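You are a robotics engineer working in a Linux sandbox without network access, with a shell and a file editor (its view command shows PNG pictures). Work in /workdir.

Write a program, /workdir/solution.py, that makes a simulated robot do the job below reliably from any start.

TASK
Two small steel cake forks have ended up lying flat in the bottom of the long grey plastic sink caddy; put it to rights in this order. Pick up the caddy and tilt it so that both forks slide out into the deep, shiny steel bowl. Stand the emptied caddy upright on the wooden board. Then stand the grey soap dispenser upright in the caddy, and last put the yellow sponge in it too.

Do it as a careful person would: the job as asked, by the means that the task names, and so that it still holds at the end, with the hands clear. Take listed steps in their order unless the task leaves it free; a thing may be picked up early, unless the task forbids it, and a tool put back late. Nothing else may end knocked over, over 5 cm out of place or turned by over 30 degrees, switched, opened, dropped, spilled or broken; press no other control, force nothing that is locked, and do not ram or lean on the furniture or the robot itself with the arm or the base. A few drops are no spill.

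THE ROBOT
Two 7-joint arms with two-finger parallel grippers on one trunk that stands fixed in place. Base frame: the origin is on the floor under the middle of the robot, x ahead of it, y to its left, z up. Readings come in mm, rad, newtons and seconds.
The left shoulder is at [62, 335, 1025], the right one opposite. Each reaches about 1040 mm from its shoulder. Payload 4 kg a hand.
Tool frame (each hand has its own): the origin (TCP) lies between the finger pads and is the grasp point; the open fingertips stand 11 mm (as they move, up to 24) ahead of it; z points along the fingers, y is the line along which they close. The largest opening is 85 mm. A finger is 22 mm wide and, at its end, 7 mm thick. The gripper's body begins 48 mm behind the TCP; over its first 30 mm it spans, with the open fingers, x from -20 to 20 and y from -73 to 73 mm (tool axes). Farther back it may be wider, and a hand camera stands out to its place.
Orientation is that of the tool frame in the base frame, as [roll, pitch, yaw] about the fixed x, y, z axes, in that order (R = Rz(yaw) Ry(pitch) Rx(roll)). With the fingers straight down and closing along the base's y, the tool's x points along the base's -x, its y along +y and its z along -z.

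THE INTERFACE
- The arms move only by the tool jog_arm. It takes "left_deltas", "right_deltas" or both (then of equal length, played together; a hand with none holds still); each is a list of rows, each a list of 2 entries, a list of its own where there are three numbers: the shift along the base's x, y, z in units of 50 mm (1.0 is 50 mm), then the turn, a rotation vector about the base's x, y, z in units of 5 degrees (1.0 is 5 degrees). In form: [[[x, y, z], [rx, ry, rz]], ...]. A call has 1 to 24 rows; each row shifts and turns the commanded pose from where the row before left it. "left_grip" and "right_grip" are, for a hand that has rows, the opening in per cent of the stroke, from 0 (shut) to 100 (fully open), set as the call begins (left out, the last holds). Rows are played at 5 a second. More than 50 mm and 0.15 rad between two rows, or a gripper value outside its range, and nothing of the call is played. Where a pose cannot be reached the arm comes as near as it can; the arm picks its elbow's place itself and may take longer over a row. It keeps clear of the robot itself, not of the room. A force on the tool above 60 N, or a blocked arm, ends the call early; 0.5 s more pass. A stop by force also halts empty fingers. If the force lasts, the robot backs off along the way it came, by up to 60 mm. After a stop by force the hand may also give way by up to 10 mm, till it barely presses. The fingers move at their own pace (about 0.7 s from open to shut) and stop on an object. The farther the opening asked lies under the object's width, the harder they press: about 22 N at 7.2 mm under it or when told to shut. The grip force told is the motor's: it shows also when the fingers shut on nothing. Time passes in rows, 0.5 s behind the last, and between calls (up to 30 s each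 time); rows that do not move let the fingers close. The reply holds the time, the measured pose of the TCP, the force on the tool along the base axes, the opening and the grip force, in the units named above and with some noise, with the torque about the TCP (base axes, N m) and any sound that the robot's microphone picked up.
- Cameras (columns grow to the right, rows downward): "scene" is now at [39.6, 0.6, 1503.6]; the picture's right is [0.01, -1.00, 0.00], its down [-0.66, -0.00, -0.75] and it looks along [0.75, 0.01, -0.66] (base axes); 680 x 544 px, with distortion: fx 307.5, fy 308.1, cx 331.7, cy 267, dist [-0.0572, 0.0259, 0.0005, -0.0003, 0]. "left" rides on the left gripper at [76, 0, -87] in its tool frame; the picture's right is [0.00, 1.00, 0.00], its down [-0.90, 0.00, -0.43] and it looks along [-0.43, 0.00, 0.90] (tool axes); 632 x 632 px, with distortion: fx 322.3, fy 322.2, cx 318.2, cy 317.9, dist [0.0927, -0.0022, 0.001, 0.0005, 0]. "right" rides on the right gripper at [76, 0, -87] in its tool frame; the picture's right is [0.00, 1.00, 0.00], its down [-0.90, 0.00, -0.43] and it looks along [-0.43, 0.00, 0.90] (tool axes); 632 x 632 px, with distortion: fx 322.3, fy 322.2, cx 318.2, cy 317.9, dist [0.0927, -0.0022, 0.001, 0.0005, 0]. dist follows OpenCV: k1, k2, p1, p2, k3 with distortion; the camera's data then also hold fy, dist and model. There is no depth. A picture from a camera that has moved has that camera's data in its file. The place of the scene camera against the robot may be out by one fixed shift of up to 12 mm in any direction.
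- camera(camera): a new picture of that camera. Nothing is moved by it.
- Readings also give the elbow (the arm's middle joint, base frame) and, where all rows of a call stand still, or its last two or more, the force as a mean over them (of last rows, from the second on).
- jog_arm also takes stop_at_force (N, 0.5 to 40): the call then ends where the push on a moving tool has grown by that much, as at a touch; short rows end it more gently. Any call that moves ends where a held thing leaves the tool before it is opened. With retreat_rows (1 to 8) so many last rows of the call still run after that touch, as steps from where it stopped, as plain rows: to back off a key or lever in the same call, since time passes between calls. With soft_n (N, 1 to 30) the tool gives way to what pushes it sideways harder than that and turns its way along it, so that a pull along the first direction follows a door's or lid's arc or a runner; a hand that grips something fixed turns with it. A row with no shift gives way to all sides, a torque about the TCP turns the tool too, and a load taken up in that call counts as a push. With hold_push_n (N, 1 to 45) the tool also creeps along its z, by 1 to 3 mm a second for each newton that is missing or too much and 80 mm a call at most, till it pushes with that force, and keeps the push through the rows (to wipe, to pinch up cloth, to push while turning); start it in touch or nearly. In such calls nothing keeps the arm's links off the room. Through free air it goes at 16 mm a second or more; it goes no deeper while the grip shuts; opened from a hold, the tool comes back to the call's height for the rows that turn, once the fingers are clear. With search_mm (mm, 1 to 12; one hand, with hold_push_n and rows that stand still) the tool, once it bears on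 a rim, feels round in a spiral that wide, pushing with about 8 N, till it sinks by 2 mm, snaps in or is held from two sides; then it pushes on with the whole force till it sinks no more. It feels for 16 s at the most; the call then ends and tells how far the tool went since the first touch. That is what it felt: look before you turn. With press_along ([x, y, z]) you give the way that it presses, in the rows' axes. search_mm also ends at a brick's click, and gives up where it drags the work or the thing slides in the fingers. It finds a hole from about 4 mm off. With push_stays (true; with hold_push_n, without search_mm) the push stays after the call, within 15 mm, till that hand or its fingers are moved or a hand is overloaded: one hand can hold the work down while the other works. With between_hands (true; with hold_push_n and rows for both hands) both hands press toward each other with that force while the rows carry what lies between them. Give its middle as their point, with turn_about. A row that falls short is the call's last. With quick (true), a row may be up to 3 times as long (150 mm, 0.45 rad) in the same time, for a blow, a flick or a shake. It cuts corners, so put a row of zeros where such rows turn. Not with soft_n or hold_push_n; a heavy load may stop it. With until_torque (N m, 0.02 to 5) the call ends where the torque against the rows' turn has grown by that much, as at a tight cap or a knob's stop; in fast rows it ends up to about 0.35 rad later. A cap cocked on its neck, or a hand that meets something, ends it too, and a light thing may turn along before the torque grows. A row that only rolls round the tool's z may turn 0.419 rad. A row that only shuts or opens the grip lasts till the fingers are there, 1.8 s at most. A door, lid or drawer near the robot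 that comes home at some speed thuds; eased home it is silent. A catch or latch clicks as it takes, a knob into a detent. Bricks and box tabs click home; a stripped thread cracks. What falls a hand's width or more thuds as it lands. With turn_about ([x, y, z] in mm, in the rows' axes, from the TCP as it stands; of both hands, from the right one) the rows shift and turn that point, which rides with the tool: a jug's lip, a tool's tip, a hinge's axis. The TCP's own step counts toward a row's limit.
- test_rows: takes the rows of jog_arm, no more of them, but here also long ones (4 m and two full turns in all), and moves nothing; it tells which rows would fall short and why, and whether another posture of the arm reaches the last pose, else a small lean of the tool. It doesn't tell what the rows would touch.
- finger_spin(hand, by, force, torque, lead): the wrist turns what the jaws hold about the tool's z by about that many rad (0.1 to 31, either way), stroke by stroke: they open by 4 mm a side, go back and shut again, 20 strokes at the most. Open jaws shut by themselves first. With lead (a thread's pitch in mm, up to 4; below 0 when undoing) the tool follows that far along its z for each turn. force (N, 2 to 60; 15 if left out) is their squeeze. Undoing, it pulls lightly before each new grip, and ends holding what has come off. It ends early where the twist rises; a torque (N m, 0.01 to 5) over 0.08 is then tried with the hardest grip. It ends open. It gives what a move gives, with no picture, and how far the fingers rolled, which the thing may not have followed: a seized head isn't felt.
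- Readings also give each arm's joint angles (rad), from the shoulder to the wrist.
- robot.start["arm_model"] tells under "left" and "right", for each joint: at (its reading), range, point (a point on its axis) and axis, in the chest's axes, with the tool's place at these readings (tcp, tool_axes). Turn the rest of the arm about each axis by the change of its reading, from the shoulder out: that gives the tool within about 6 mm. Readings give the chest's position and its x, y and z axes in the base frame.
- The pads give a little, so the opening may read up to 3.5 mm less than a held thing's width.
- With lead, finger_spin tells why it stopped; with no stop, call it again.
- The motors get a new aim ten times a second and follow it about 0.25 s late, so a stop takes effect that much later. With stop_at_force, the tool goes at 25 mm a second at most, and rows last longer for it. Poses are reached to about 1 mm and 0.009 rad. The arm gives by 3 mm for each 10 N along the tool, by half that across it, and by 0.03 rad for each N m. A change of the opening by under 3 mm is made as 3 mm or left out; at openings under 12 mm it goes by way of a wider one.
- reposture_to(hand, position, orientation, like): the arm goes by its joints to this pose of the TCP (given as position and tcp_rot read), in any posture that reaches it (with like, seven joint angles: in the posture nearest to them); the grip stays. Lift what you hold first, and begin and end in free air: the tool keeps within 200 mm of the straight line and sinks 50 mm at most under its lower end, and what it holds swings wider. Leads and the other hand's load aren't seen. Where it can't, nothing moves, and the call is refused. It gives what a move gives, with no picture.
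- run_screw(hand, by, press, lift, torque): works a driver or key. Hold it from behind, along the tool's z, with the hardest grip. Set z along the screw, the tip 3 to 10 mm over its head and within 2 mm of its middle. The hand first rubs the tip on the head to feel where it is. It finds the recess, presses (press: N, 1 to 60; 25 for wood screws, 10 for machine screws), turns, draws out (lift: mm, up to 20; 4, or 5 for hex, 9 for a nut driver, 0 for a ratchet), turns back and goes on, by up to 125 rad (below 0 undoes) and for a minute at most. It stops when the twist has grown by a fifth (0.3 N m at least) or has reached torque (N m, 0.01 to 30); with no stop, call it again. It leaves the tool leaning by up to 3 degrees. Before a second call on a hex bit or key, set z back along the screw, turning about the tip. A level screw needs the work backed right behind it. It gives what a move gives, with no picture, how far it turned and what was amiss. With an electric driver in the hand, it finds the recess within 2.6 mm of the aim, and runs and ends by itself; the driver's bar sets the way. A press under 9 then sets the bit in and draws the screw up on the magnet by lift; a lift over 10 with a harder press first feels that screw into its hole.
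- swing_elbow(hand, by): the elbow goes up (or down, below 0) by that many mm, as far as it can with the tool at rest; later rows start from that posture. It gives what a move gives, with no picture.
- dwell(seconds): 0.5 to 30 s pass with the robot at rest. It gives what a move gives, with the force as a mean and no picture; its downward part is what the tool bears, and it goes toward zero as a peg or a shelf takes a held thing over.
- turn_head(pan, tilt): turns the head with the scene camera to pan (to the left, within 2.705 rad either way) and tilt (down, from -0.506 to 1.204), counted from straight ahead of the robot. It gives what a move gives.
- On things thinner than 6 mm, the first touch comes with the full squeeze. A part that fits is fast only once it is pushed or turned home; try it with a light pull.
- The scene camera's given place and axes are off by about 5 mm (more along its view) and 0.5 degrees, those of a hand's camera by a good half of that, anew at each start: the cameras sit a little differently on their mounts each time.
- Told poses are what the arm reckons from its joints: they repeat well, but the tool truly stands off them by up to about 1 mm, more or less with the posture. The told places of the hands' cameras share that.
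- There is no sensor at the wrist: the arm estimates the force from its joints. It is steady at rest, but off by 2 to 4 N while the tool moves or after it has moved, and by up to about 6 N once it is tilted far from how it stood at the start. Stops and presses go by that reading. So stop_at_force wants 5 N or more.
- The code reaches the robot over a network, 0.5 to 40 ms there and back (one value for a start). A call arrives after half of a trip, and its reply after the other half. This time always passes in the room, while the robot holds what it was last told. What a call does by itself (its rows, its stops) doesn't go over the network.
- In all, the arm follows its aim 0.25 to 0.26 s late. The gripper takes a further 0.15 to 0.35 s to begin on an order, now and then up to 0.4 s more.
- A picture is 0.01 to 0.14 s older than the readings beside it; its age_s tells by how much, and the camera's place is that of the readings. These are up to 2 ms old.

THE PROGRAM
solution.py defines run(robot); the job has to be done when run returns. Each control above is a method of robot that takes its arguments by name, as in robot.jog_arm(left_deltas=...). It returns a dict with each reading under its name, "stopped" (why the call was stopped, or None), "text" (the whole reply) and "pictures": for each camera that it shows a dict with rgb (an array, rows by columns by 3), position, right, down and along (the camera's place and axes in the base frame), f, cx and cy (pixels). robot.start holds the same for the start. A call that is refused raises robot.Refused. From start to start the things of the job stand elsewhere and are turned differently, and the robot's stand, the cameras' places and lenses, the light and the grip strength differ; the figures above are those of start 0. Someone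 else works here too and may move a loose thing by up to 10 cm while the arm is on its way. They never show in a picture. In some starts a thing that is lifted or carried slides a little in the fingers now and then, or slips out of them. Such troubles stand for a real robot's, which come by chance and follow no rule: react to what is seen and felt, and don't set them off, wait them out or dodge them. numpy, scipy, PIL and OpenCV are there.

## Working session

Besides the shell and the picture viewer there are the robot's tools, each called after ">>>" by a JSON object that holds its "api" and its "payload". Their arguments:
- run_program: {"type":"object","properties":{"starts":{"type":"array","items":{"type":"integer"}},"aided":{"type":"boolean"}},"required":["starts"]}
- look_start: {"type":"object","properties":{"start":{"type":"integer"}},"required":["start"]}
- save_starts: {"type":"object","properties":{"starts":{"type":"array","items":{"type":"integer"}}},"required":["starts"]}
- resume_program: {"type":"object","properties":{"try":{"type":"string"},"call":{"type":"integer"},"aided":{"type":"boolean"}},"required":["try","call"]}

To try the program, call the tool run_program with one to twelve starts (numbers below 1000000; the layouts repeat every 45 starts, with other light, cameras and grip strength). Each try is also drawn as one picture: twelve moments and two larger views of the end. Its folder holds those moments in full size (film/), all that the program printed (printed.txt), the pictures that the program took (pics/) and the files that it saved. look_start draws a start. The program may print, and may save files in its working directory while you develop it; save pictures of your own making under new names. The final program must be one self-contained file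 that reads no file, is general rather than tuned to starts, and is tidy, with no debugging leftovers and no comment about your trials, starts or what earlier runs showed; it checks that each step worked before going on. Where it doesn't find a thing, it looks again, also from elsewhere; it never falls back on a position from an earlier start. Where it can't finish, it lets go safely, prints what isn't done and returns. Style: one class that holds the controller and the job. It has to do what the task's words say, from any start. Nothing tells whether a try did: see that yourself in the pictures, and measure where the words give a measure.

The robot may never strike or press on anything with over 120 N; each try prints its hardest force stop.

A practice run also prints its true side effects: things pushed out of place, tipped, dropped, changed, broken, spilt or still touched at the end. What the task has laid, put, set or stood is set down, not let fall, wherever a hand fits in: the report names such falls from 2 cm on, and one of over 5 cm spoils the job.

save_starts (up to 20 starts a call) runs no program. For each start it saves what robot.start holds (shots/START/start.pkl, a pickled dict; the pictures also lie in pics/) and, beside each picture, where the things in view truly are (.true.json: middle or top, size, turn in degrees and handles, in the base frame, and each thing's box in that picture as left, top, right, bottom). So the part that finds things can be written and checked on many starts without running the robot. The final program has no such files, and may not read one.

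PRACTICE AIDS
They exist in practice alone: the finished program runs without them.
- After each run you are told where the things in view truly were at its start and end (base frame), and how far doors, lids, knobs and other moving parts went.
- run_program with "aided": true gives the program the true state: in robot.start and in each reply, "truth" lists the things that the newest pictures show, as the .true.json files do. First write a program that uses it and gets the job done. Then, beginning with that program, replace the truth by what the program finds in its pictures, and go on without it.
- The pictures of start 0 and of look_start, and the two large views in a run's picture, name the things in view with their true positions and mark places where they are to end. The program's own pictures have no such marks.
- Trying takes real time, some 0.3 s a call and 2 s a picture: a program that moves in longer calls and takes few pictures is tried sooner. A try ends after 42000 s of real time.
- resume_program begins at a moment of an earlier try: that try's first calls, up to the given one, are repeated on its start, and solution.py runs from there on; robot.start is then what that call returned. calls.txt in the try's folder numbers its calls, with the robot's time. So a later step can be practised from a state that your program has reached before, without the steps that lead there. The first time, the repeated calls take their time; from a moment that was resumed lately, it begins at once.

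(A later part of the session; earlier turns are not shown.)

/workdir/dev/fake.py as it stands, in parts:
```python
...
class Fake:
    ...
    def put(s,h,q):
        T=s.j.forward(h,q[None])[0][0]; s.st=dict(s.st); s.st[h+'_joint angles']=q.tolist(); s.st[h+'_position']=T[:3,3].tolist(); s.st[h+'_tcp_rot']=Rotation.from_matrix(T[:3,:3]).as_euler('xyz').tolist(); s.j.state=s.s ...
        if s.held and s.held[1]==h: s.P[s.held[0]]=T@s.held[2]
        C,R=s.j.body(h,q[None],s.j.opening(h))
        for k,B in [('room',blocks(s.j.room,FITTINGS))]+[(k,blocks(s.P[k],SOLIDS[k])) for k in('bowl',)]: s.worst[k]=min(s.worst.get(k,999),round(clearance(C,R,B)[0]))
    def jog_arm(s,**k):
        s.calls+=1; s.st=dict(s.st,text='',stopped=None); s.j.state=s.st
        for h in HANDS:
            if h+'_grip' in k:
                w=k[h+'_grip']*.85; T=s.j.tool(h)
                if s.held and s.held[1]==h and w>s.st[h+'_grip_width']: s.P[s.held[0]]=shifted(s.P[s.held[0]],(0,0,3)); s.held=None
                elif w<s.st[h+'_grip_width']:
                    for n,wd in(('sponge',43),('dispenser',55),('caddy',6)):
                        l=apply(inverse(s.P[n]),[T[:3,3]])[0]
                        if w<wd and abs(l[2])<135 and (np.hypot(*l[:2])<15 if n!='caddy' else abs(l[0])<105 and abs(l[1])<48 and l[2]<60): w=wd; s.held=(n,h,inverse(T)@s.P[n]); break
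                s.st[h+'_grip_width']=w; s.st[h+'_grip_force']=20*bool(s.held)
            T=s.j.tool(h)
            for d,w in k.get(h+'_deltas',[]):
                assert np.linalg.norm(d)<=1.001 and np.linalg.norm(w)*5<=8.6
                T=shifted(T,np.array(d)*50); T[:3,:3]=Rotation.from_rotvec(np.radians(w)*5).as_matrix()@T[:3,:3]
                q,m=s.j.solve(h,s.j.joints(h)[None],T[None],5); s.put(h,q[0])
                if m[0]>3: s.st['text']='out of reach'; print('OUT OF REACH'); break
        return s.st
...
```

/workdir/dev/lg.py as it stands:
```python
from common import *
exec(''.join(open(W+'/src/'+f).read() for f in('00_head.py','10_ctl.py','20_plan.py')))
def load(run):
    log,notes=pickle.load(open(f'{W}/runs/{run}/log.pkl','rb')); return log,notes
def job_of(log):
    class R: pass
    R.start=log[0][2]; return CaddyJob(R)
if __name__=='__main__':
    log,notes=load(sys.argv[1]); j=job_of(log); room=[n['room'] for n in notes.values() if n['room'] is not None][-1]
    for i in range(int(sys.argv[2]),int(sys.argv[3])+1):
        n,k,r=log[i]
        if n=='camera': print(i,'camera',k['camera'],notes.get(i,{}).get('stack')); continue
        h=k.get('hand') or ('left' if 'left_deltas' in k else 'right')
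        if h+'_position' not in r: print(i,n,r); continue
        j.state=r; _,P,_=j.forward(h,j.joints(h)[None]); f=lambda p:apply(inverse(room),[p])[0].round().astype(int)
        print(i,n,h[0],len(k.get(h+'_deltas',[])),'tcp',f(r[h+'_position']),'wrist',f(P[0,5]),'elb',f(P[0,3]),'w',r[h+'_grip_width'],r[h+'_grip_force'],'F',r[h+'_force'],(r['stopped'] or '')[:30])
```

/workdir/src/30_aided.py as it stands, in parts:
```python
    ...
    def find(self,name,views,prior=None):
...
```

>>> {"api": "run_program", "payload": {"starts": [2,3,7,15,22,27,31,34], "aided": true}}

```text
start 2: the program crashed; ended at 68 s after 36 calls; force stops 0; side effects: sink caddy is still touched; picture: runs/009_start2/film.png
truly, at the start (base frame, mm): sink caddy middle [774.0, 16.0, 927.0], turned -132.0 degrees; small steel mixing bowl middle [652.0, 134.0, 956.0], turned -130.0 degrees; cake fork middle [784.0, 6.0, 907.0], turned -132.0 degrees; cake fork middle [763.0, 25.0, 907.0], turned -132.0 degrees; sandwich board middle [622.0, -232.0, 906.0], turned 128.0 degrees; washing-up liquid dispenser middle [889.0, 385.0, 962.0], turned 139.0 degrees; sink caddy top [774.0, 16.0, 906.0], turned -132.0 degrees; dish sponge middle [827.0, -191.0, 915.0]
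truly, at the end (base frame, mm): sink caddy middle [834.0, 8.0, 960.0], turned 155.0 degrees; small steel mixing bowl middle [652.0, 134.0, 956.0], turned -130.0 degrees; cake fork middle [828.0, -6.0, 941.0], turned 156.0 degrees; cake fork middle [839.0, 20.0, 939.0], turned 155.0 degrees; sandwich board middle [622.0, -232.0, 906.0], turned 128.0 degrees; washing-up liquid dispenser middle [889.0, 385.0, 962.0], turned 139.0 degrees; sink caddy top [834.0, 7.0, 938.0], turned 155.0 degrees; dish sponge middle [827.0, -191.0, 915.0]; serving spoon middle [920.0, 183.0, 1005.0], turned 164.0 degrees; cutlery cup middle [944.0, 187.0, 967.0], turned -45.0 degrees; serving spoon middle [960.0, 174.0, 1003.0], turned -37.0 degrees; serving spoon middle [953.0, 212.0, 1009.0], turned 79.0 degrees; yoghurt tub middle [1048.0, -157.0, 972.0], turned -45.0 degrees; yoghurt tub middle [1048.0, -157.0, 1006.0], turned -45.0 degrees; blue patterned glass middle [849.0, -311.0, 963.0], turned -88.0 degrees; yoghurt tub middle [1048.0, -157.0, 938.0], turned -45.0 degrees
truly, parts that move: tap spout turns from -35 (shut) to 50 (open) degrees: 0 at the start, 0 to 0 on the way, 0 at the end; kitchen tap lever turns from 0 (shut) to 48 (open) degrees: -0 at the start, -0 to -0 on the way, -0 at the end; soap pump slides from 0 (shut) to 14 (open) mm: -0 at the start, -0 to -0 on the way, -0 at the end
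grasp caddy right 21 [55. 41. 43.] 155.0
Trying again: no way to the bowl.
 down 28.8
Not done: cannot set the caddy down
Traceback (most recent call last):
  File "solution.py", line 1001, in run
    try: job.run()
         ~~~~~~~^^
  File "solution.py", line 981, in run
    self.make_safe()
    ~~~~~~~~~~~~~~^^
  File "solution.py", line 932, in make_safe
    self.deliver(None, (origin @ pose(yaw=np.arange(0, 360, 15)), 0, ()))
    ~~~~~~~~~~~~^^^^^^^^^^^^^^^^^^^^^^^^^^^^^^^^^^^^^^^^^^^^^^^^^^^^^^^^^
  File "solution.py", line 898, in deliver
    raise Mishap(f"cannot set the {name} down")
<run_path>.Mishap: cannot set the caddy down

start 3: the program ran to its end; ended at 198 s after 129 calls; force stops 0; side effects: none; picture: runs/009_start3/film.png
truly, at the start (base frame, mm): sink caddy middle [485.0, -639.0, 927.0], turned 109.0 degrees; small steel mixing bowl middle [453.0, -415.0, 956.0], turned -175.0 degrees; cake fork middle [472.0, -644.0, 907.0], turned 109.0 degrees; cake fork middle [498.0, -634.0, 907.0], turned 109.0 degrees; sandwich board middle [168.0, -570.0, 906.0], turned -3.0 degrees; washing-up liquid dispenser middle [863.0, -289.0, 962.0], turned -98.0 degrees; sink caddy top [485.0, -639.0, 906.0], turned 109.0 degrees; dish sponge middle [350.0, -720.0, 915.0]; hob spark button middle [455.0, 375.0, 964.0], slid to -0.0 (shut 0.0, open 3.0); front left hob knob middle [535.0, 375.0, 970.0], turned to 0.0 degrees (shut 0.0, open 160.0); blue dish cloth middle [474.0, 217.0, 916.0], its own corners [[387.0, 247.0, 901.0], [435.0, 147.0, 902.0], [554.0, 129.0, 901.0], [514.0, 329.0, 924.0]], 51% lying open; steel soup pot lid middle [555.0, 555.0, 1089.0], turned -90.0 degrees; back left hob knob middle [620.0, 375.0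, 970.0], turned to 0.0 degrees (shut 0.0, open 160.0); steel soup pot middle [555.0, 555.0, 1027.0], turned -90.0 degrees; front right hob knob middle [705.0, 375.0, 970.0], turned to 0.0 degrees (shut 0.0, open 160.0); hob drawer middle [576.0, 379.0, 764.0], slid to 0.0 (shut 0.0, open 379.0)
truly, at the end (base frame, mm): sink caddy middle [171.0, -572.0, 939.0], turned -3.0 degrees; small steel mixing bowl middle [453.0, -415.0, 956.0], turned -175.0 degrees; cake fork middle [414.0, -427.0, 964.0], turned -142.0 degrees; cake fork middle [467.0, -398.0, 954.0], turned -93.0 degrees; sandwich board middle [168.0, -570.0, 906.0], turned -3.0 degrees; washing-up liquid dispenser middle [116.0, -569.0, 980.0], turned 101.0 degrees; sink caddy top [171.0, -572.0, 918.0], turned -3.0 degrees; dish sponge middle [206.0, -573.0, 933.0]; hob spark button middle [455.0, 375.0, 964.0], slid to -0.0 (shut 0.0, open 3.0); soap pump middle [131.0, -566.0, 1072.0], slid to -0.0 (shut 0.0, open 14.0); steel soup pot lid middle [555.0, 555.0, 1089.0], turned -90.0 degrees; steel soup pot middle [555.0, 555.0, 1027.0], turned -90.0 degrees; back left hob knob middle [620.0, 375.0, 970.0], turned to 0.0 degrees (shut 0.0, open 160.0); blue dish cloth middle [474.0, 217.0, 916.0], its own corners [[387.0, 247.0, 901.0], [435.0, 147.0, 902.0], [554.0, 129.0, 901.0], [514.0, 329.0, 924.0]], 51% lying open; front right hob knob middle [705.0, 375.0, 970.0], turned to 0.0 degrees (shut 0.0, open 160.0)
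truly, parts that move: hob spark button slides from 0 (shut) to 3 (open) mm: -0 at the start, -0 to -0 on the way, -0 at the end; front left hob knob turns from 0 (shut) to 160 (open) degrees: 0 at the start, 0 to 0 on the way, 0 at the end; back left hob knob turns from 0 (shut) to 160 (open) degrees: 0 at the start, 0 to 0 on the way, 0 at the end; front right hob knob turns from 0 (shut) to 160 (open) degrees: 0 at the start, 0 to 0 on the way, 0 at the end; hob drawer slides from 0 (shut) to 379 (open) mm: 0 at the start, 0 to 0 on the way, 0 at the end; tap spout turns from -35 (shut) to 50 (open) degrees: 0 at the start, 0 to 0 on the way, 0 at the end; soap pump slides from 0 (shut) to 14 (open) mm: -0 at the start, -0 to -0 on the way, -0 at the end; kitchen tap lever turns from 0 (shut) to 48 (open) degrees: -0 at the start, -0 to -0 on the way, -0 at the end
grasp caddy right 14 [ 55. -41.  43.] 165.0
 down 0.5
grasp dispenser right 8 [ 0.  0. 72.] 120.0
 down 0.3
grasp sponge right 11 [ 0.  0. 30.] 168.0
 down -2.7

start 7: the program ran to its end; ended at 350 s after 222 calls; force stops 0; side effects: none; picture: runs/009_start7/film.png
truly, at the start (base frame, mm): sink caddy middle [810.0, 0.0, 927.0], turned -143.0 degrees; small steel mixing bowl middle [649.0, 134.0, 956.0], turned 14.0 degrees; cake fork middle [819.0, -11.0, 907.0], turned -143.0 degrees; cake fork middle [802.0, 11.0, 907.0], turned -143.0 degrees; sandwich board middle [651.0, -249.0, 906.0], turned -123.0 degrees; washing-up liquid dispenser middle [805.0, 247.0, 962.0], turned -98.0 degrees; sink caddy top [810.0, 0.0, 906.0], turned -143.0 degrees; dish sponge middle [827.0, -191.0, 915.0]
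truly, at the end (base frame, mm): sink caddy middle [649.0, -245.0, 939.0], turned -122.0 degrees; small steel mixing bowl middle [649.0, 134.0, 956.0], turned 14.0 degrees; cake fork middle [670.0, 160.0, 962.0], turned -122.0 degrees; cake fork middle [655.0, 166.0, 961.0], turned -141.0 degrees; sandwich board middle [651.0, -249.0, 906.0], turned -123.0 degrees; washing-up liquid dispenser middle [620.0, -291.0, 980.0], turned -121.0 degrees; sink caddy top [649.0, -245.0, 918.0], turned -122.0 degrees; dish sponge middle [672.0, -202.0, 933.0]; soap pump middle [607.0, -283.0, 1072.0], slid to -0.0 (shut 0.0, open 14.0); blue dish cloth middle [252.0, 559.0, 916.0], its own corners [[170.0, 519.0, 901.0], [274.0, 482.0, 902.0], [372.0, 554.0, 901.0], [201.0, 667.0, 924.0]], 51% lying open; water glass middle [580.0, -453.0, 963.0], turned -20.0 degrees; black patterned coffee cup middle [377.0, -641.0, 931.0], turned -26.0 degrees; tap spout middle [675.0, 533.0, 1117.0], turned to 0.0 degrees (shut -35.0, open 50.0); glass water jug middle [572.0, -580.0, 1008.0], turned -155.0 degrees; black patterned coffee saucer middle [370.0, -638.0, 908.0], turned -45.0 degrees
truly, parts that move: tap spout turns from -35 (shut) to 50 (open) degrees: 0 at the start, 0 to 0 on the way, 0 at the end; soap pump slides from 0 (shut) to 14 (open) mm: -0 at the start, -0 to -0 on the way, -0 at the end; kitchen tap lever turns from 0 (shut) to 48 (open) degrees: -0 at the start, -0 to -0 on the way, -0 at the end; corner drawer slides from 0 (shut) to 379 (open) mm: 0 at the start, 0 to 0 on the way, 0 at the end
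grasp caddy right 20 [ 55. -41.  43.] 155.0
Trying again: the forks stay in the caddy.
 down -0.2
grasp caddy right 20 [-55.  41.  43.] 155.0
Trying again: the forks stay in the caddy.
 down -0.1
grasp caddy right 20 [-55.  41.  43.] 155.0
 down -0.9
grasp dispenser left 3 [ 0.  0. 72.] 120.0
 down 0.3
grasp sponge right 34 [ 0.  0. 30.] 144.0
 down -3.0

start 15: the program crashed; ended at 78 s after 38 calls; force stops 0; side effects: sink caddy is still touched; picture: runs/009_start15/film.png
truly, at the start (base frame, mm): sink caddy middle [861.0, -50.0, 927.0], turned -58.0 degrees; small steel mixing bowl middle [733.0, 123.0, 956.0], turned -45.0 degrees; cake fork middle [873.0, -43.0, 907.0], turned -58.0 degrees; sandwich board middle [614.0, -236.0, 906.0], turned 135.0 degrees; washing-up liquid dispenser middle [824.0, 441.0, 963.0], turned 29.0 degrees; sink caddy top [861.0, -50.0, 906.0], turned -58.0 degrees; dish sponge middle [827.0, -191.0, 915.0]
truly, at the end (base frame, mm): sink caddy middle [675.0, -70.0, 937.0], turned 6.0 degrees; small steel mixing bowl middle [733.0, 123.0, 956.0], turned -45.0 degrees; cake fork middle [675.0, -54.0, 918.0], turned 6.0 degrees; cake fork middle [678.0, -83.0, 916.0], turned 6.0 degrees; sandwich board middle [614.0, -236.0, 906.0], turned 135.0 degrees; washing-up liquid dispenser middle [824.0, 441.0, 963.0], turned 29.0 degrees; sink caddy top [676.0, -69.0, 916.0], turned 6.0 degrees; dish sponge middle [827.0, -191.0, 915.0]; blue patterned glass middle [849.0, -311.0, 963.0], turned -88.0 degrees; serving spoon middle [920.0, 183.0, 1005.0], turned 164.0 degrees; yoghurt tub middle [1048.0, -157.0, 972.0], turned -45.0 degrees; yoghurt tub middle [1048.0, -157.0, 1006.0], turned -45.0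 degrees; yoghurt tub middle [1048.0, -157.0, 938.0], turned -45.0 degrees; cutlery cup middle [944.0, 187.0, 967.0], turned -45.0 degrees; blue patterned glass middle [792.0, -368.0, 963.0], turned 5.0 degrees; serving spoon middle [960.0, 174.0, 1003.0], turned -37.0 degrees
truly, parts that move: tap spout turns from -35 (shut) to 50 (open) degrees: 0 at the start, 0 to 0 on the way, 0 at the end; soap pump slides from 0 (shut) to 14 (open) mm: -0 at the start, -0 to -0 on the way, -0 at the end; kitchen tap lever turns from 0 (shut) to 48 (open) degrees: -0 at the start, -0 to -0 on the way, -0 at the end
grasp caddy right 36 [98. -0. 45.] 135.0
Trying again: no way to the bowl.
 down 14.8
  load caddy [-2.  8. 13.] tilt 12.0 5 w 10.8
Not done: cannot set the caddy down
Traceback (most recent call last):
  File "solution.py", line 1001, in run
    try: job.run()
         ~~~~~~~^^
  File "solution.py", line 981, in run
    self.make_safe()
    ~~~~~~~~~~~~~~^^
  File "solution.py", line 932, in make_safe
    self.deliver(None, (origin @ pose(yaw=np.arange(0, 360, 15)), 0, ()))
    ~~~~~~~~~~~~^^^^^^^^^^^^^^^^^^^^^^^^^^^^^^^^^^^^^^^^^^^^^^^^^^^^^^^^^
  File "solution.py", line 898, in deliver
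    raise Mishap(f"cannot set the {name} down")
<run_path>.Mishap: cannot set the caddy down

start 22: the program ran to its end; ended at 199 s after 128 calls; force stops 0; side effects: none; picture: runs/009_start22/film.png
truly, at the start (base frame, mm): sink caddy middle [545.0, -658.0, 927.0], turned 88.0 degrees; small steel mixing bowl middle [448.0, -331.0, 956.0], turned 94.0 degrees; cake fork middle [559.0, -659.0, 907.0], turned 88.0 degrees; sandwich board middle [148.0, -631.0, 906.0], turned 111.0 degrees; washing-up liquid dispenser middle [829.0, -342.0, 962.0], turned 144.0 degrees; sink caddy top [545.0, -658.0, 906.0], turned 88.0 degrees; dish sponge middle [350.0, -720.0, 915.0]; hob spark button middle [455.0, 375.0, 964.0], slid to -0.0 (shut 0.0, open 3.0); front left hob knob middle [535.0, 375.0, 970.0], turned to 0.0 degrees (shut 0.0, open 160.0); blue dish cloth middle [474.0, 217.0, 916.0], its own corners [[387.0, 247.0, 901.0], [435.0, 147.0, 902.0], [554.0, 129.0, 901.0], [514.0, 329.0, 924.0]], 51% lying open; steel soup pot lid middle [555.0, 555.0, 1089.0], turned -90.0 degrees; back left hob knob middle [620.0, 375.0, 970.0], turned to 0.0 degrees (shut 0.0, open 160.0); steel soup pot middle [555.0, 555.0, 1027.0], turned -90.0 degrees; front right hob knob middle [705.0, 375.0, 970.0], turned to 0.0 degrees (shut 0.0, open 160.0); hob drawer middle [576.0, 379.0, 764.0], slid to 0.0 (shut 0.0, open 379.0)
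truly, at the end (base frame, mm): sink caddy middle [148.0, -630.0, 939.0], turned 34.0 degrees; small steel mixing bowl middle [448.0, -331.0, 956.0], turned 94.0 degrees; cake fork middle [409.0, -339.0, 964.0], turned -9.0 degrees; cake fork middle [489.0, -320.0, 969.0], turned 154.0 degrees; sandwich board middle [148.0, -631.0, 906.0], turned 111.0 degrees; washing-up liquid dispenser middle [103.0, -660.0, 980.0], turned 19.0 degrees; sink caddy top [148.0, -630.0, 918.0], turned 34.0 degrees; dish sponge middle [181.0, -608.0, 933.0]; hob spark button middle [455.0, 375.0, 964.0], slid to -0.0 (shut 0.0, open 3.0); steel soup pot lid middle [555.0, 555.0, 1089.0], turned -90.0 degrees; steel soup pot middle [555.0, 555.0, 1027.0], turned -90.0 degrees; back left hob knob middle [620.0, 375.0, 970.0], turned to 0.0 degrees (shut 0.0, open 160.0); blue dish cloth middle [474.0, 217.0, 916.0], its own corners [[387.0, 247.0, 901.0], [435.0, 147.0, 902.0], [554.0, 129.0, 901.0], [514.0, 329.0, 924.0]], 51% lying open; soap pump middle [108.0, -675.0, 1072.0], slid to -0.0 (shut 0.0, open 14.0); front right hob knob middle [705.0, 375.0, 970.0], turned to 0.0 degrees (shut 0.0, open 160.0)
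truly, parts that move: hob spark button slides from 0 (shut) to 3 (open) mm: -0 at the start, -0 to -0 on the way, -0 at the end; front left hob knob turns from 0 (shut) to 160 (open) degrees: 0 at the start, 0 to 0 on the way, 0 at the end; back left hob knob turns from 0 (shut) to 160 (open) degrees: 0 at the start, 0 to 0 on the way, 0 at the end; front right hob knob turns from 0 (shut) to 160 (open) degrees: 0 at the start, 0 to 0 on the way, 0 at the end; hob drawer slides from 0 (shut) to 379 (open) mm: 0 at the start, 0 to 0 on the way, 0 at the end; tap spout turns from -35 (shut) to 50 (open) degrees: 0 at the start, 0 to 0 on the way, 0 at the end; soap pump slides from 0 (shut) to 14 (open) mm: -0 at the start, -0 to -0 on the way, -0 at the end; corner drawer slides from 0 (shut) to 379 (open) mm: 0 at the start, 0 to 0 on the way, 0 at the end
grasp caddy right 27 [55. 41. 45.] 135.0
 down 0.6
grasp dispenser right 3 [ 0.  0. 72.] 120.0
 down -0.6
grasp sponge right 9 [ 0.  0. 30.] 168.0
 down -2.4

start 27: the program ran to its end; ended at 208 s after 133 calls; force stops 0; side effects: none; picture: runs/009_start27/film.png
truly, at the start (base frame, mm): sink caddy middle [837.0, -70.0, 927.0], turned 137.0 degrees; small steel mixing bowl middle [635.0, 95.0, 956.0], turned 121.0 degrees; cake fork middle [827.0, -80.0, 907.0], turned 137.0 degrees; cake fork middle [846.0, -60.0, 907.0], turned 137.0 degrees; sandwich board middle [663.0, -245.0, 906.0], turned 74.0 degrees; washing-up liquid dispenser middle [731.0, 201.0, 962.0], turned 130.0 degrees; sink caddy top [837.0, -70.0, 906.0], turned 137.0 degrees; dish sponge middle [827.0, -191.0, 915.0]
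truly, at the end (base frame, mm): sink caddy middle [662.0, -241.0, 939.0], turned 74.0 degrees; small steel mixing bowl middle [635.0, 95.0, 956.0], turned 121.0 degrees; cake fork middle [633.0, 77.0, 959.0], turned 106.0 degrees; cake fork middle [655.0, 53.0, 969.0], turned 77.0 degrees; sandwich board middle [663.0, -245.0, 906.0], turned 74.0 degrees; washing-up liquid dispenser middle [648.0, -294.0, 980.0], turned 89.0 degrees; sink caddy top [662.0, -241.0, 918.0], turned 74.0 degrees; dish sponge middle [670.0, -201.0, 933.0]; blue dish cloth middle [252.0, 559.0, 916.0], its own corners [[170.0, 519.0, 901.0], [274.0, 482.0, 902.0], [372.0, 554.0, 901.0], [201.0, 667.0, 924.0]], 51% lying open; soap pump middle [663.0, -294.0, 1072.0], slid to -0.0 (shut 0.0, open 14.0); water glass middle [580.0, -453.0, 963.0], turned -20.0 degrees; black patterned coffee cup middle [377.0, -641.0, 931.0], turned -26.0 degrees; tap spout middle [675.0, 533.0, 1117.0], turned to 0.0 degrees (shut -35.0, open 50.0); glass water jug middle [572.0, -580.0, 1008.0], turned -155.0 degrees; black patterned coffee saucer middle [370.0, -638.0, 908.0], turned -45.0 degrees
truly, parts that move: tap spout turns from -35 (shut) to 50 (open) degrees: 0 at the start, 0 to 0 on the way, 0 at the end; soap pump slides from 0 (shut) to 14 (open) mm: -0 at the start, -0 to -0 on the way, -0 at the end; kitchen tap lever turns from 0 (shut) to 48 (open) degrees: -0 at the start, -0 to -0 on the way, -0 at the end; corner drawer slides from 0 (shut) to 379 (open) mm: 0 at the start, 0 to 0 on the way, 0 at the end
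grasp caddy right 18 [98. -0. 43.] 145.0
 down -1.4
grasp dispenser left 5 [ 0.  0. 72.] 110.0
 down -0.4
Trying again: no way to reach the sponge.
grasp sponge right 13 [ 0.  0. 30.] 134.0
 down -2.4

start 31: the program ran to its end; ended at 263 s after 187 calls; force stops 0; side effects: none; picture: runs/009_start31/film.png
truly, at the start (base frame, mm): sink caddy middle [477.0, -637.0, 927.0], turned -84.0 degrees; small steel mixing bowl middle [468.0, -363.0, 956.0], turned -93.0 degrees; cake fork middle [491.0, -636.0, 907.0], turned -84.0 degrees; cake fork middle [463.0, -639.0, 907.0], turned -84.0 degrees; sandwich board middle [291.0, -566.0, 906.0], turned -93.0 degrees; washing-up liquid dispenser middle [887.0, -337.0, 963.0], turned -150.0 degrees; sink caddy top [477.0, -637.0, 906.0], turned -84.0 degrees; dish sponge middle [350.0, -720.0, 915.0]; hob spark button middle [455.0, 375.0, 964.0], slid to -0.0 (shut 0.0, open 3.0); front left hob knob middle [535.0, 375.0, 970.0], turned to 0.0 degrees (shut 0.0, open 160.0); blue dish cloth middle [474.0, 217.0, 916.0], its own corners [[387.0, 247.0, 901.0], [435.0, 147.0, 902.0], [554.0, 129.0, 901.0], [514.0, 329.0, 924.0]], 51% lying open; steel soup pot lid middle [555.0, 555.0, 1089.0], turned -90.0 degrees; back left hob knob middle [620.0, 375.0, 970.0], turned to 0.0 degrees (shut 0.0, open 160.0); steel soup pot middle [555.0, 555.0, 1027.0], turned -90.0 degrees; front right hob knob middle [705.0, 375.0, 970.0], turned to 0.0 degrees (shut 0.0, open 160.0); hob drawer middle [576.0, 379.0, 764.0], slid to 0.0 (shut 0.0, open 379.0)
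truly, at the end (base frame, mm): sink caddy middle [292.0, -567.0, 939.0], turned -93.0 degrees; small steel mixing bowl middle [468.0, -363.0, 956.0], turned -93.0 degrees; cake fork middle [448.0, -371.0, 954.0], turned 164.0 degrees; cake fork middle [469.0, -375.0, 952.0], turned -101.0 degrees; sandwich board middle [291.0, -566.0, 906.0], turned -93.0 degrees; washing-up liquid dispenser middle [296.0, -513.0, 980.0], turned 102.0 degrees; sink caddy top [292.0, -567.0, 918.0], turned -93.0 degrees; dish sponge middle [289.0, -607.0, 933.0]; soap pump middle [311.0, -510.0, 1072.0], slid to -0.0 (shut 0.0, open 14.0); hob spark button middle [455.0, 375.0, 964.0], slid to -0.0 (shut 0.0, open 3.0); steel soup pot lid middle [555.0, 555.0, 1089.0], turned -90.0 degrees; steel soup pot middle [555.0, 555.0, 1027.0], turned -90.0 degrees; back left hob knob middle [620.0, 375.0, 970.0], turned to 0.0 degrees (shut 0.0, open 160.0); blue dish cloth middle [474.0, 217.0, 916.0], its own corners [[387.0, 247.0, 901.0], [435.0, 147.0, 902.0], [554.0, 129.0, 901.0], [514.0, 329.0, 924.0]], 51% lying open; front right hob knob middle [705.0, 375.0, 970.0], turned to 0.0 degrees (shut 0.0, open 160.0)
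truly, parts that move: hob spark button slides from 0 (shut) to 3 (open) mm: -0 at the start, -0 to -0 on the way, -0 at the end; front left hob knob turns from 0 (shut) to 160 (open) degrees: 0 at the start, 0 to 0 on the way, 0 at the end; back left hob knob turns from 0 (shut) to 160 (open) degrees: 0 at the start, 0 to 0 on the way, 0 at the end; front right hob knob turns from 0 (shut) to 160 (open) degrees: 0 at the start, 0 to 0 on the way, 0 at the end; hob drawer slides from 0 (shut) to 379 (open) mm: 0 at the start, 0 to 0 on the way, 0 at the end; tap spout turns from -35 (shut) to 50 (open) degrees: 0 at the start, 0 to 0 on the way, 0 at the end; soap pump slides from 0 (shut) to 14 (open) mm: -0 at the start, -0 to -0 on the way, -0 at the end; front right flame sensor slides from 0 (shut) to 4 (open) mm: -0 at the start, -0 to -0 on the way, -0 at the end
grasp caddy right 13 [-55.  41.  43.] 155.0
  load caddy [  1.   4. -34.] tilt 1.0 0 w 6.0
Trying again: the caddy slid in the fingers.
 down -0.0
grasp caddy right 13 [-55.  41.  43.] 155.0
STOPPED 54 jog_arm stopped in row 5 (right hand): the held thing left the tool; the commanded pose is now the measured one
Trying again: the caddy slipped out.
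grasp caddy right 13 [-55.  41.  43.] 155.0
  load caddy [  2.   3. -31.] tilt 1.0 0 w 6.5
Trying again: the caddy slid in the fingers.
 down 0.9
grasp caddy right 13 [-55.  41.  43.] 155.0
 down 1.1
grasp dispenser right 7 [ 0.  0. 72.] 120.0
 down -0.1
grasp sponge right 8 [ 0.  0. 30.] 156.0
 down -2.2

start 34: the program ran to its end; ended at 459 s after 321 calls; force stops 0; side effects: none; picture: runs/009_start34/film.png
truly, at the start (base frame, mm): sink caddy middle [347.0, -560.0, 927.0], turned 169.0 degrees; small steel mixing bowl middle [376.0, -377.0, 956.0], turned -77.0 degrees; cake fork middle [344.0, -574.0, 907.0], turned 169.0 degrees; cake fork middle [350.0, -546.0, 907.0], turned 169.0 degrees; sandwich board middle [60.0, -662.0, 906.0], turned -174.0 degrees; washing-up liquid dispenser middle [763.0, -304.0, 963.0], turned 6.0 degrees; sink caddy top [347.0, -560.0, 906.0], turned 169.0 degrees; dish sponge middle [250.0, -720.0, 915.0]; hob spark button middle [355.0, 375.0, 964.0], slid to -0.0 (shut 0.0, open 3.0); front left hob knob middle [435.0, 375.0, 970.0], turned to 0.0 degrees (shut 0.0, open 160.0); back left hob knob middle [520.0, 375.0, 970.0], turned to 0.0 degrees (shut 0.0, open 160.0); steel soup pot lid middle [455.0, 555.0, 1089.0], turned -90.0 degrees; blue dish cloth middle [374.0, 217.0, 916.0], its own corners [[287.0, 247.0, 901.0], [335.0, 147.0, 902.0], [454.0, 129.0, 901.0], [414.0, 329.0, 924.0]], 51% lying open; steel soup pot middle [455.0, 555.0, 1027.0], turned -90.0 degrees; front right hob knob middle [605.0, 375.0, 970.0], turned to 0.0 degrees (shut 0.0, open 160.0); back right hob knob middle [690.0, 375.0, 970.0], turned to 0.0 degrees (shut 0.0, open 160.0)
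truly, at the end (base frame, mm): sink caddy middle [63.0, -665.0, 939.0], turned 21.0 degrees; small steel mixing bowl middle [376.0, -377.0, 956.0], turned -77.0 degrees; cake fork middle [365.0, -408.0, 962.0], turned 63.0 degrees; cake fork middle [345.0, -344.0, 965.0], turned -19.0 degrees; sandwich board middle [60.0, -662.0, 906.0], turned -174.0 degrees; washing-up liquid dispenser middle [113.0, -646.0, 980.0], turned -173.0 degrees; dish sponge middle [25.0, -679.0, 933.0]; front left hob knob middle [435.0, 375.0, 970.0], turned to 0.0 degrees (shut 0.0, open 160.0); hob spark button middle [355.0, 375.0, 964.0], slid to -0.0 (shut 0.0, open 3.0); back left hob knob middle [520.0, 375.0, 970.0], turned to 0.0 degrees (shut 0.0, open 160.0); steel soup pot middle [455.0, 555.0, 1027.0], turned -90.0 degrees; soap pump middle [111.0, -631.0, 1072.0], slid to -0.0 (shut 0.0, open 14.0); serving spoon middle [580.0, -521.0, 1005.0], turned 119.0 degrees; front right hob knob middle [605.0, 375.0, 970.0], turned to 0.0 degrees (shut 0.0, open 160.0); blue dish cloth middle [374.0, 217.0, 916.0], its own corners [[287.0, 247.0, 901.0], [335.0, 147.0, 902.0], [454.0, 129.0, 901.0], [414.0, 329.0, 924.0]], 51% lying open; serving spoon middle [602.0, -556.0, 1003.0], turned -82.0 degrees
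truly, parts that move: hob spark button slides from 0 (shut) to 3 (open) mm: -0 at the start, -0 to -0 on the way, -0 at the end; front left hob knob turns from 0 (shut) to 160 (open) degrees: 0 at the start, 0 to 0 on the way, 0 at the end; back left hob knob turns from 0 (shut) to 160 (open) degrees: 0 at the start, 0 to 0 on the way, 0 at the end; front right hob knob turns from 0 (shut) to 160 (open) degrees: 0 at the start, 0 to 0 on the way, 0 at the end; back right hob knob turns from 0 (shut) to 160 (open) degrees: 0 at the start, 0 to 0 on the way, 0 at the end; tap spout turns from -35 (shut) to 50 (open) degrees: 0 at the start, 0 to 0 on the way, 0 at the end; soap pump slides from 0 (shut) to 14 (open) mm: -0 at the start, -0 to -0 on the way, -0 at the end; kitchen tap lever turns from 0 (shut) to 48 (open) degrees: -0 at the start, -0 to -0 on the way, -0 at the end
grasp caddy right 28 [55. 41. 43.] 155.0
Trying again: the forks stay in the caddy.
 down -0.3
grasp caddy right 28 [-55. -41.  43.] 155.0
Trying again: the forks stay in the caddy.
 down -0.7
grasp caddy right 30 [-55. -41.  43.] 165.0
Trying again: the forks stay in the caddy.
 down 0.6
grasp caddy right 31 [-55. -41.  43.] 165.0
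Trying again: the forks stay in the caddy.
 down 0.5
grasp caddy right 27 [-55.  41.  43.] 165.0
 down 0.4
grasp dispenser right 4 [ 0.  0. 72.] 120.0
 down -0.2
grasp sponge right 8 [ 0.  0. 30.] 156.0
 down -2.3
```

```bash
cd /workdir/dev; export OMP_NUM_THREADS=1; cat > lg2.py <<'E'
from lg import *
log,notes=load(sys.argv[1]); name=sys.argv[4] if len(sys.argv)>4 else 'sink caddy'
for i in range(int(sys.argv[2]),int(sys.argv[3])+1):
    n,k,r=log[i]
    if n=='camera': continue
    h=k.get('hand') or ('left' if 'left_deltas' in k else 'right')
    T=[t for t in r.get('truth',[]) if 'centre' in t]
    print(i,n[:3],len(k.get(h+'_deltas',[])),r['time_s'],np.round(r[h+'_position']),np.round(r[h+'_joint angles'],1),r[h+'_grip_width'],[(t['centre'],t.get('tilt')) for t in T if t['name']==name],[t['centre'][2] for t in T if t['name']=='cake fork'],r['text'][r['text'].find('out of reach')-60:][:160] if 'out of reach' in r['text'] else '',(r['stopped'] or '')[:60])
E
python3 lg2.py 009_start2 24 36; echo; python3 lg2.py 009_start15 24 36;  echo; python3 lg2.py 009_start7 26 52; echo; python3 lg2.py 009_start34 26 48
```

```text
24 jog 1 50.3 [ 739.  -84. 1034.] [ 0.2  0.8 -0.1  0.8 -0.2  1.2  0.6] 30.5 [([774.0, 16.0, 927.0], 0)] [907.0, 907.0]  
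26 jog 3 51.5 [756. -65. 980.] [ 0.2  0.9 -0.1  0.8 -0.1  1.1  0.6] 30.5 [([774.0, 16.0, 927.0], 0)] [907.0, 907.0]  
28 jog 9 53.8 [768. -52. 942.] [ 0.2  0.9 -0.1  0.8 -0.1  1.   0.6] 30.5 [([774.0, 16.0, 927.0], 0)] [907.0, 907.0]  
29 jog 4 55.7 [768. -52. 946.] [ 0.2  0.9 -0.1  0.8 -0.1  1.1  0.6] 6.0 [([776.0, 13.0, 930.0], 3)] [911.0, 909.0]  
30 jog 5 57.2 [768. -53. 978.] [ 0.2  0.9 -0.1  0.7 -0.1  1.1  0.6] 6.0 [([777.0, 12.0, 960.0], 4)] [941.0, 939.0]  
32 jog 24 62.9 [771. -12. 977.] [ 0.6  1.   0.3  0.6 -0.   1.2 -0.6] 6.0 [([830.0, 18.0, 960.0], 4)] [941.0, 939.0]  
33 jog 24 65.4 [769.  -2. 977.] [ 0.6  1.2  0.4  0.1 -0.1  1.6 -0.9] 6.0 [([835.0, 11.0, 960.0], 4)] [941.0, 939.0] 85, -0.887]
right_elbow: [392.0, -115.8, 1169.3]
right hand out of reach, approached as far as the arm can: row 8 (row 8: joint 4 at its end (1 is at the should 
34 jog 20 66.5 [768.  -2. 975.] [ 0.6  1.2  0.5  0.  -0.1  1.6 -0.9] 6.0 [([834.0, 9.0, 959.0], 4)] [940.0, 938.0] 09, -0.918]
right_elbow: [395.0, -115.9, 1163.0]
right hand out of reach, approached as far as the arm can: row 1 (row 1: joint 4 at its end (1 is at the should 
35 jog 19 67.5 [768.  -2. 976.] [ 0.6  1.2  0.5  0.1 -0.1  1.6 -0.9] 6.0 [([834.0, 9.0, 960.0], 4)] [941.0, 939.0] .6, -0.935]
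right_elbow: [392.0, -114.0, 1166.0]
right hand out of reach, approached as far as the arm can: row 1 (row 1: joint 4 at its end (1 is at the should 

24 jog 1 48.7 [ 853. -171. 1016.] [ 0.1  0.8 -0.   1.  -0.5  0.6  0.8] 29.6 [([861.0, -50.0, 927.0], 0)] [907.0, 907.0]  
26 jog 4 50.8 [ 889. -148.  973.] [ 0.1  0.9 -0.   0.9 -0.5  0.7  0.8] 29.6 [([861.0, -50.0, 927.0], 0)] [907.0, 907.0]  
28 jog 8 53.6 [ 913. -135.  946.] [ 0.1  1.1  0.   0.7 -0.5  0.7  0.7] 29.6 [([861.0, -50.0, 927.0], 0)] [907.0, 907.0]  
29 jog 4 55.5 [ 913. -134.  948.] [ 0.1  1.1  0.   0.7 -0.5  0.7  0.7] 7.2 [([862.0, -53.0, 928.0], 0)] [908.0, 908.0]  
30 jog 5 57.2 [ 913. -134.  981.] [ 0.1  1.   0.   0.7 -0.5  0.8  0.7] 6.0 [([862.0, -54.0, 955.0], 5)] [935.0, 935.0]  
32 jog 24 63.3 [ 876. -102.  976.] [ 0.   1.3  0.5  0.  -1.2  1.4  1.1] 6.0 [([790.0, -63.0, 947.0], 7)] [927.0, 926.0]  
33 jog 24 69.2 [828. -84. 970.] [ 0.1  1.3  1.6  0.  -2.4  1.5  1.3] 6.8 [([736.0, -69.0, 940.0], 7)] [921.0, 920.0]  
34 jog 24 74.5 [782. -67. 965.] [ 0.1  1.4  2.1  0.  -2.9  1.7  1.6] 9.6 [([688.0, -70.0, 938.0], 6)] [919.0, 917.0]  
35 jog 7 76.4 [771. -62. 964.] [ 0.1  1.4  2.1  0.  -2.9  1.7  1.6] 10.4 [([677.0, -70.0, 937.0], 6)] [918.0, 917.0]  
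36 jog 21 77.1 [769. -62. 962.] [ 0.1  1.4  2.1  0.  -2.9  1.7  1.6] 10.4 [([675.0, -70.0, 937.0], 6)] [918.0, 916.0] 1.7, 1.628]
right_elbow: [474.1, -313.9, 1102.0]
right hand out of reach, approached as far as the arm can: row 1 (row 1: joint 4 at its end (1 is at the should 

26 jog 4 51.7 [728. -10. 979.] [ 0.2  0.8 -0.4  0.9  0.3  1.   0.1] 30.4 [([810.0, 0.0, 927.0], 0)] [907.0, 907.0]  
28 jog 8 53.9 [742.  -1. 943.] [ 0.3  0.9 -0.4  0.9  0.3  0.9  0.1] 30.4 [([810.0, 0.0, 927.0], 0)] [907.0, 907.0]  
29 jog 4 55.8 [743.  -1. 947.] [ 0.3  0.9 -0.4  0.9  0.3  0.9  0.1] 6.1 [([809.0, 1.0, 929.0], 3)] [909.0, 910.0]  
30 jog 5 57.3 [741.  -0. 978.] [ 0.3  0.9 -0.4  0.8  0.3  1.   0.1] 6.1 [([807.0, 3.0, 959.0], 4)] [938.0, 940.0]  
32 jog 24 62.9 [ 624.  -19. 1152.] [ 0.5  0.5 -0.5  1.   0.8  1.3  1.1] 6.1 [([661.0, 32.0, 1123.0], 51)] [1091.0, 1095.0]  
33 jog 12 66.1 [ 707.   68. 1183.] [ 0.6  0.7 -0.5  0.8  1.1  1.2  1.9] 6.1 [([716.0, 111.0, 1129.0], 75)] [1099.0, 1098.0]  
38 jog 11 69.3 [ 702.   95. 1180.] [ 0.7  0.7 -0.4  1.1  1.3  1.   1.7] 6.1 [([717.0, 133.0, 1124.0], 88)] [1097.0, 1098.0]  
39 dwe 0 70.5 [ 702.   95. 1180.] [ 0.7  0.7 -0.4  1.1  1.3  1.   1.7] 6.1 [([717.0, 133.0, 1124.0], 88)] [1097.0, 1098.0]  
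41 jog 16 74.2 [ 630.   94. 1161.] [ 0.9  0.7 -0.2  1.6  2.1  1.3  0.8] 6.1 [([672.0, 132.0, 1120.0], 118)] [964.0, 1102.0]  
42 dwe 0 75.5 [ 630.   94. 1162.] [ 0.9  0.7 -0.2  1.6  2.1  1.3  0.8] 6.1 [([672.0, 132.0, 1121.0], 118)] [964.0, 1103.0]  
45 jog 11 78.4 [ 631.   95. 1161.] [ 0.9  0.7 -0.2  1.6  2.1  1.3  0.8] 6.1 [([672.0, 133.0, 1120.0], 118)] [964.0, 1102.0]  
46 dwe 0 79.6 [ 631.   94. 1161.] [ 0.9  0.7 -0.2  1.6  2.1  1.3  0.8] 6.1 [([672.0, 132.0, 1120.0], 118)] [964.0, 1102.0]  
49 jog 10 82.2 [ 630.   94. 1162.] [ 0.9  0.7 -0.1  1.6  2.1  1.3  0.8] 6.1 [([672.0, 132.0, 1121.0], 118)] [964.0, 1103.0]  
50 dwe 0 83.4 [ 630.   94. 1162.] [ 0.9  0.7 -0.1  1.6  2.1  1.3  0.8] 6.1 [([672.0, 132.0, 1121.0], 118)] [964.0, 1103.0]  

26 rep 0 46.6 [ 205. -565. 1171.] [ 0.1 -0.7  0.5  1.9  0.5  1.3 -0.2] 30.3 [([347.0, -560.0, 927.0], 0)] [907.0]  
27 rep 0 48.6 [ 244. -582. 1034.] [ 0.6 -0.8  1.   2.1  0.6  1.1  0. ] 30.3 [([347.0, -560.0, 927.0], 0)] [907.0]  
28 jog 1 49.3 [ 244. -582. 1034.] [ 0.6 -0.8  1.   2.1  0.6  1.1  0. ] 30.3 [([347.0, -560.0, 927.0], 0)] [907.0]  
30 jog 3 50.4 [ 269. -586.  979.] [ 0.7 -0.8  1.2  2.2  0.8  0.9 -0. ] 30.3 [([347.0, -560.0, 927.0], 0)] [907.0, 907.0]  
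32 jog 8 52.6 [ 286. -590.  943.] [ 0.8 -0.8  1.3  2.3  0.9  0.8 -0.1] 30.3 [([347.0, -560.0, 927.0], 0)] [907.0, 907.0]  
33 jog 4 54.5 [ 286. -589.  946.] [ 0.8 -0.8  1.3  2.3  0.8  0.8 -0.1] 6.5 [([346.0, -561.0, 929.0], 2)] [910.0, 908.0]  
34 jog 5 56.0 [ 285. -590.  978.] [ 0.7 -0.8  1.2  2.2  0.8  0.9 -0.1] 6.1 [([346.0, -563.0, 960.0], 5)] [941.0, 939.0]  
36 jog 24 61.5 [ 353. -394. 1162.] [ 0.6 -0.3  1.   1.8 -0.3  1.4 -1. ] 6.1 [([408.0, -414.0, 1127.0], 54)] [1097.0, 1095.0]  
37 jog 9 63.9 [ 394. -311. 1183.] [ 0.4 -0.3  0.8  2.  -0.6  1.2 -1.6] 6.1 [([430.0, -334.0, 1131.0], 74)] [1099.0, 1101.0]  
42 jog 10 66.4 [ 386. -310. 1181.] [ 0.4 -0.4  0.9  2.2 -0.8  1.  -1.5] 6.1 [([424.0, -326.0, 1127.0], 88)] [1101.0, 1100.0]  
43 dwe 0 67.6 [ 386. -310. 1181.] [ 0.4 -0.4  0.9  2.2 -0.8  1.  -1.5] 6.1 [([425.0, -326.0, 1127.0], 88)] [1101.0, 1100.0]  
45 jog 16 71.3 [ 335. -362. 1162.] [ 0.8 -0.9  1.6  2.4 -0.9  0.9 -0.9] 6.1 [([391.0, -359.0, 1124.0], 118)] [1106.0, 965.0]  
46 dwe 0 72.5 [ 335. -362. 1162.] [ 0.8 -0.9  1.6  2.4 -0.9  0.9 -0.9] 6.1 [([391.0, -359.0, 1124.0], 118)] [1106.0, 965.0]  
```

```bash
cd /workdir/dev; export OMP_NUM_THREADS=1; python3 lg2.py 009_start31 26 80 | grep -v rep
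```

```text
26 jog 3 46.0 [ 510. -561.  979.] [-0.4  0.4 -0.3  1.6  0.7  1.  -1.6] 29.6 [([477.0, -637.0, 927.0], 0)] [907.0, 907.0]  
28 jog 8 48.1 [ 512. -578.  943.] [-0.5  0.5 -0.3  1.7  0.7  1.  -1.6] 29.6 [([477.0, -637.0, 927.0], 0)] [907.0, 907.0]  
29 jog 4 49.9 [ 511. -578.  946.] [-0.5  0.5 -0.3  1.7  0.7  1.  -1.6] 6.0 [([479.0, -637.0, 929.0], 3)] [910.0, 909.0]  
30 jog 5 51.4 [ 512. -578.  980.] [-0.5  0.5 -0.3  1.6  0.6  1.  -1.6] 6.0 [([479.0, -632.0, 927.0], 0)] [907.0, 907.0]  
32 jog 2 52.3 [ 512. -583.  991.] [-0.5  0.5 -0.3  1.6  0.6  1.1 -1.5] 6.0 [([478.0, -637.0, 939.0], 1)] [919.0, 919.0]  
33 jog 1 53.0 [ 510. -582.  991.] [-0.5  0.5 -0.3  1.6  0.6  1.1 -1.6] 6.0 [([477.0, -637.0, 939.0], 1)] [919.0, 920.0]  
34 jog 8 55.1 [ 512. -582.  980.] [-0.5  0.5 -0.3  1.6  0.7  1.1 -1.6] 6.0 [([478.0, -637.0, 928.0], 1)] [908.0, 908.0]  
35 jog 4 57.2 [ 512. -582.  980.] [-0.5  0.5 -0.3  1.6  0.7  1.1 -1.6] 28.1 [([478.0, -636.0, 927.0], 0)] [907.0, 907.0]  
36 jog 7 59.2 [ 507. -539. 1068.] [-0.4  0.4 -0.3  1.5  0.6  1.3 -1.5] 28.1 [([478.0, -636.0, 927.0], 0)] [907.0, 907.0]  
37 jog 4 61.3 [ 508. -540. 1067.] [-0.4  0.4 -0.3  1.5  0.6  1.3 -1.5] 85.2 [([478.0, -636.0, 927.0], 0)] [907.0, 907.0]  
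43 jog 4 67.9 [ 300. -360. 1240.] [-0.2 -0.4 -0.5  1.7  0.4  1.5 -1.1] 30.4 [([478.0, -636.0, 927.0], 0)] [907.0, 907.0]  
46 jog 1 72.2 [ 506. -534. 1034.] [-0.4  0.4 -0.4  1.6  0.6  1.2 -1.6] 30.4 [([478.0, -636.0, 927.0], 0)] [907.0, 907.0]  
48 jog 4 73.5 [ 510. -560.  978.] [-0.4  0.4 -0.3  1.6  0.6  1.  -1.6] 29.9 [([478.0, -636.0, 927.0], 0)] [907.0, 907.0]  
50 jog 8 75.7 [ 512. -576.  943.] [-0.5  0.5 -0.3  1.7  0.7  0.9 -1.6] 29.9 [([478.0, -636.0, 927.0], 0)] [907.0, 907.0]  
51 jog 4 77.6 [ 512. -576.  948.] [-0.5  0.5 -0.3  1.7  0.7  1.  -1.6] 6.0 [([481.0, -636.0, 929.0], 3)] [910.0, 908.0]  
52 jog 5 79.1 [ 512. -576.  979.] [-0.5  0.4 -0.3  1.6  0.6  1.  -1.6] 6.0 [([482.0, -636.0, 959.0], 4)] [940.0, 938.0]  
54 jog 24 81.0 [ 513. -575. 1069.] [-0.5  0.4 -0.3  1.4  0.6  1.3 -1.4] 0.0 [([483.0, -622.0, 927.0], 0)] [907.0, 907.0]  stopped in row 5 (right hand): the held thing left the tool;
55 jog 4 83.3 [ 514. -575. 1069.] [-0.5  0.4 -0.3  1.4  0.6  1.3 -1.4] 84.8 [([483.0, -622.0, 927.0], 0)] [907.0, 907.0]  
61 jog 4 90.0 [ 300. -360. 1240.] [-0.2 -0.4 -0.5  1.7  0.4  1.5 -1.1] 30.4 [([483.0, -622.0, 927.0], 0)] [907.0, 907.0]  
64 jog 1 94.1 [ 506. -520. 1033.] [-0.4  0.4 -0.4  1.6  0.6  1.2 -1.6] 30.4 [([483.0, -622.0, 927.0], 0)] [907.0, 907.0]  
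66 jog 3 95.2 [ 511. -543.  980.] [-0.5  0.4 -0.4  1.7  0.7  1.  -1.6] 30.4 [([483.0, -622.0, 927.0], 0)] [907.0, 907.0]  
68 jog 9 97.6 [ 514. -562.  943.] [-0.5  0.5 -0.3  1.7  0.7  0.9 -1.6] 30.4 [([483.0, -622.0, 927.0], 0)] [907.0, 907.0]  
69 jog 4 99.5 [ 513. -562.  946.] [-0.5  0.5 -0.3  1.7  0.7  1.  -1.6] 6.0 [([485.0, -622.0, 929.0], 3)] [910.0, 909.0]  
70 jog 5 101.0 [ 514. -561.  978.] [-0.5  0.4 -0.4  1.7  0.7  1.  -1.6] 6.5 [([486.0, -618.0, 928.0], 0)] [908.0, 908.0]  
72 jog 2 101.9 [ 511. -564.  989.] [-0.5  0.4 -0.4  1.6  0.7  1.1 -1.5] 6.0 [([482.0, -620.0, 937.0], 2)] [917.0, 916.0]  
73 jog 1 102.6 [ 512. -565.  988.] [-0.5  0.4 -0.4  1.6  0.7  1.1 -1.5] 6.0 [([484.0, -621.0, 936.0], 2)] [916.0, 915.0]  
74 jog 8 105.1 [ 511. -566.  978.] [-0.5  0.4 -0.4  1.7  0.7  1.  -1.6] 6.0 [([482.0, -622.0, 927.0], 0)] [907.0, 907.0]  stopped in row 8 (right hand): the force on the tool changed
75 jog 4 106.8 [ 511. -566.  978.] [-0.5  0.4 -0.4  1.7  0.7  1.  -1.6] 28.1 [([482.0, -622.0, 927.0], 0)] [907.0, 907.0]  
76 jog 7 108.7 [ 505. -522. 1069.] [-0.4  0.3 -0.4  1.5  0.6  1.3 -1.5] 28.1 [([482.0, -622.0, 927.0], 0)] [907.0, 907.0]  
77 jog 4 110.8 [ 505. -523. 1068.] [-0.4  0.3 -0.4  1.5  0.6  1.3 -1.5] 85.2 [([482.0, -622.0, 927.0], 0)] [907.0, 907.0]  
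```

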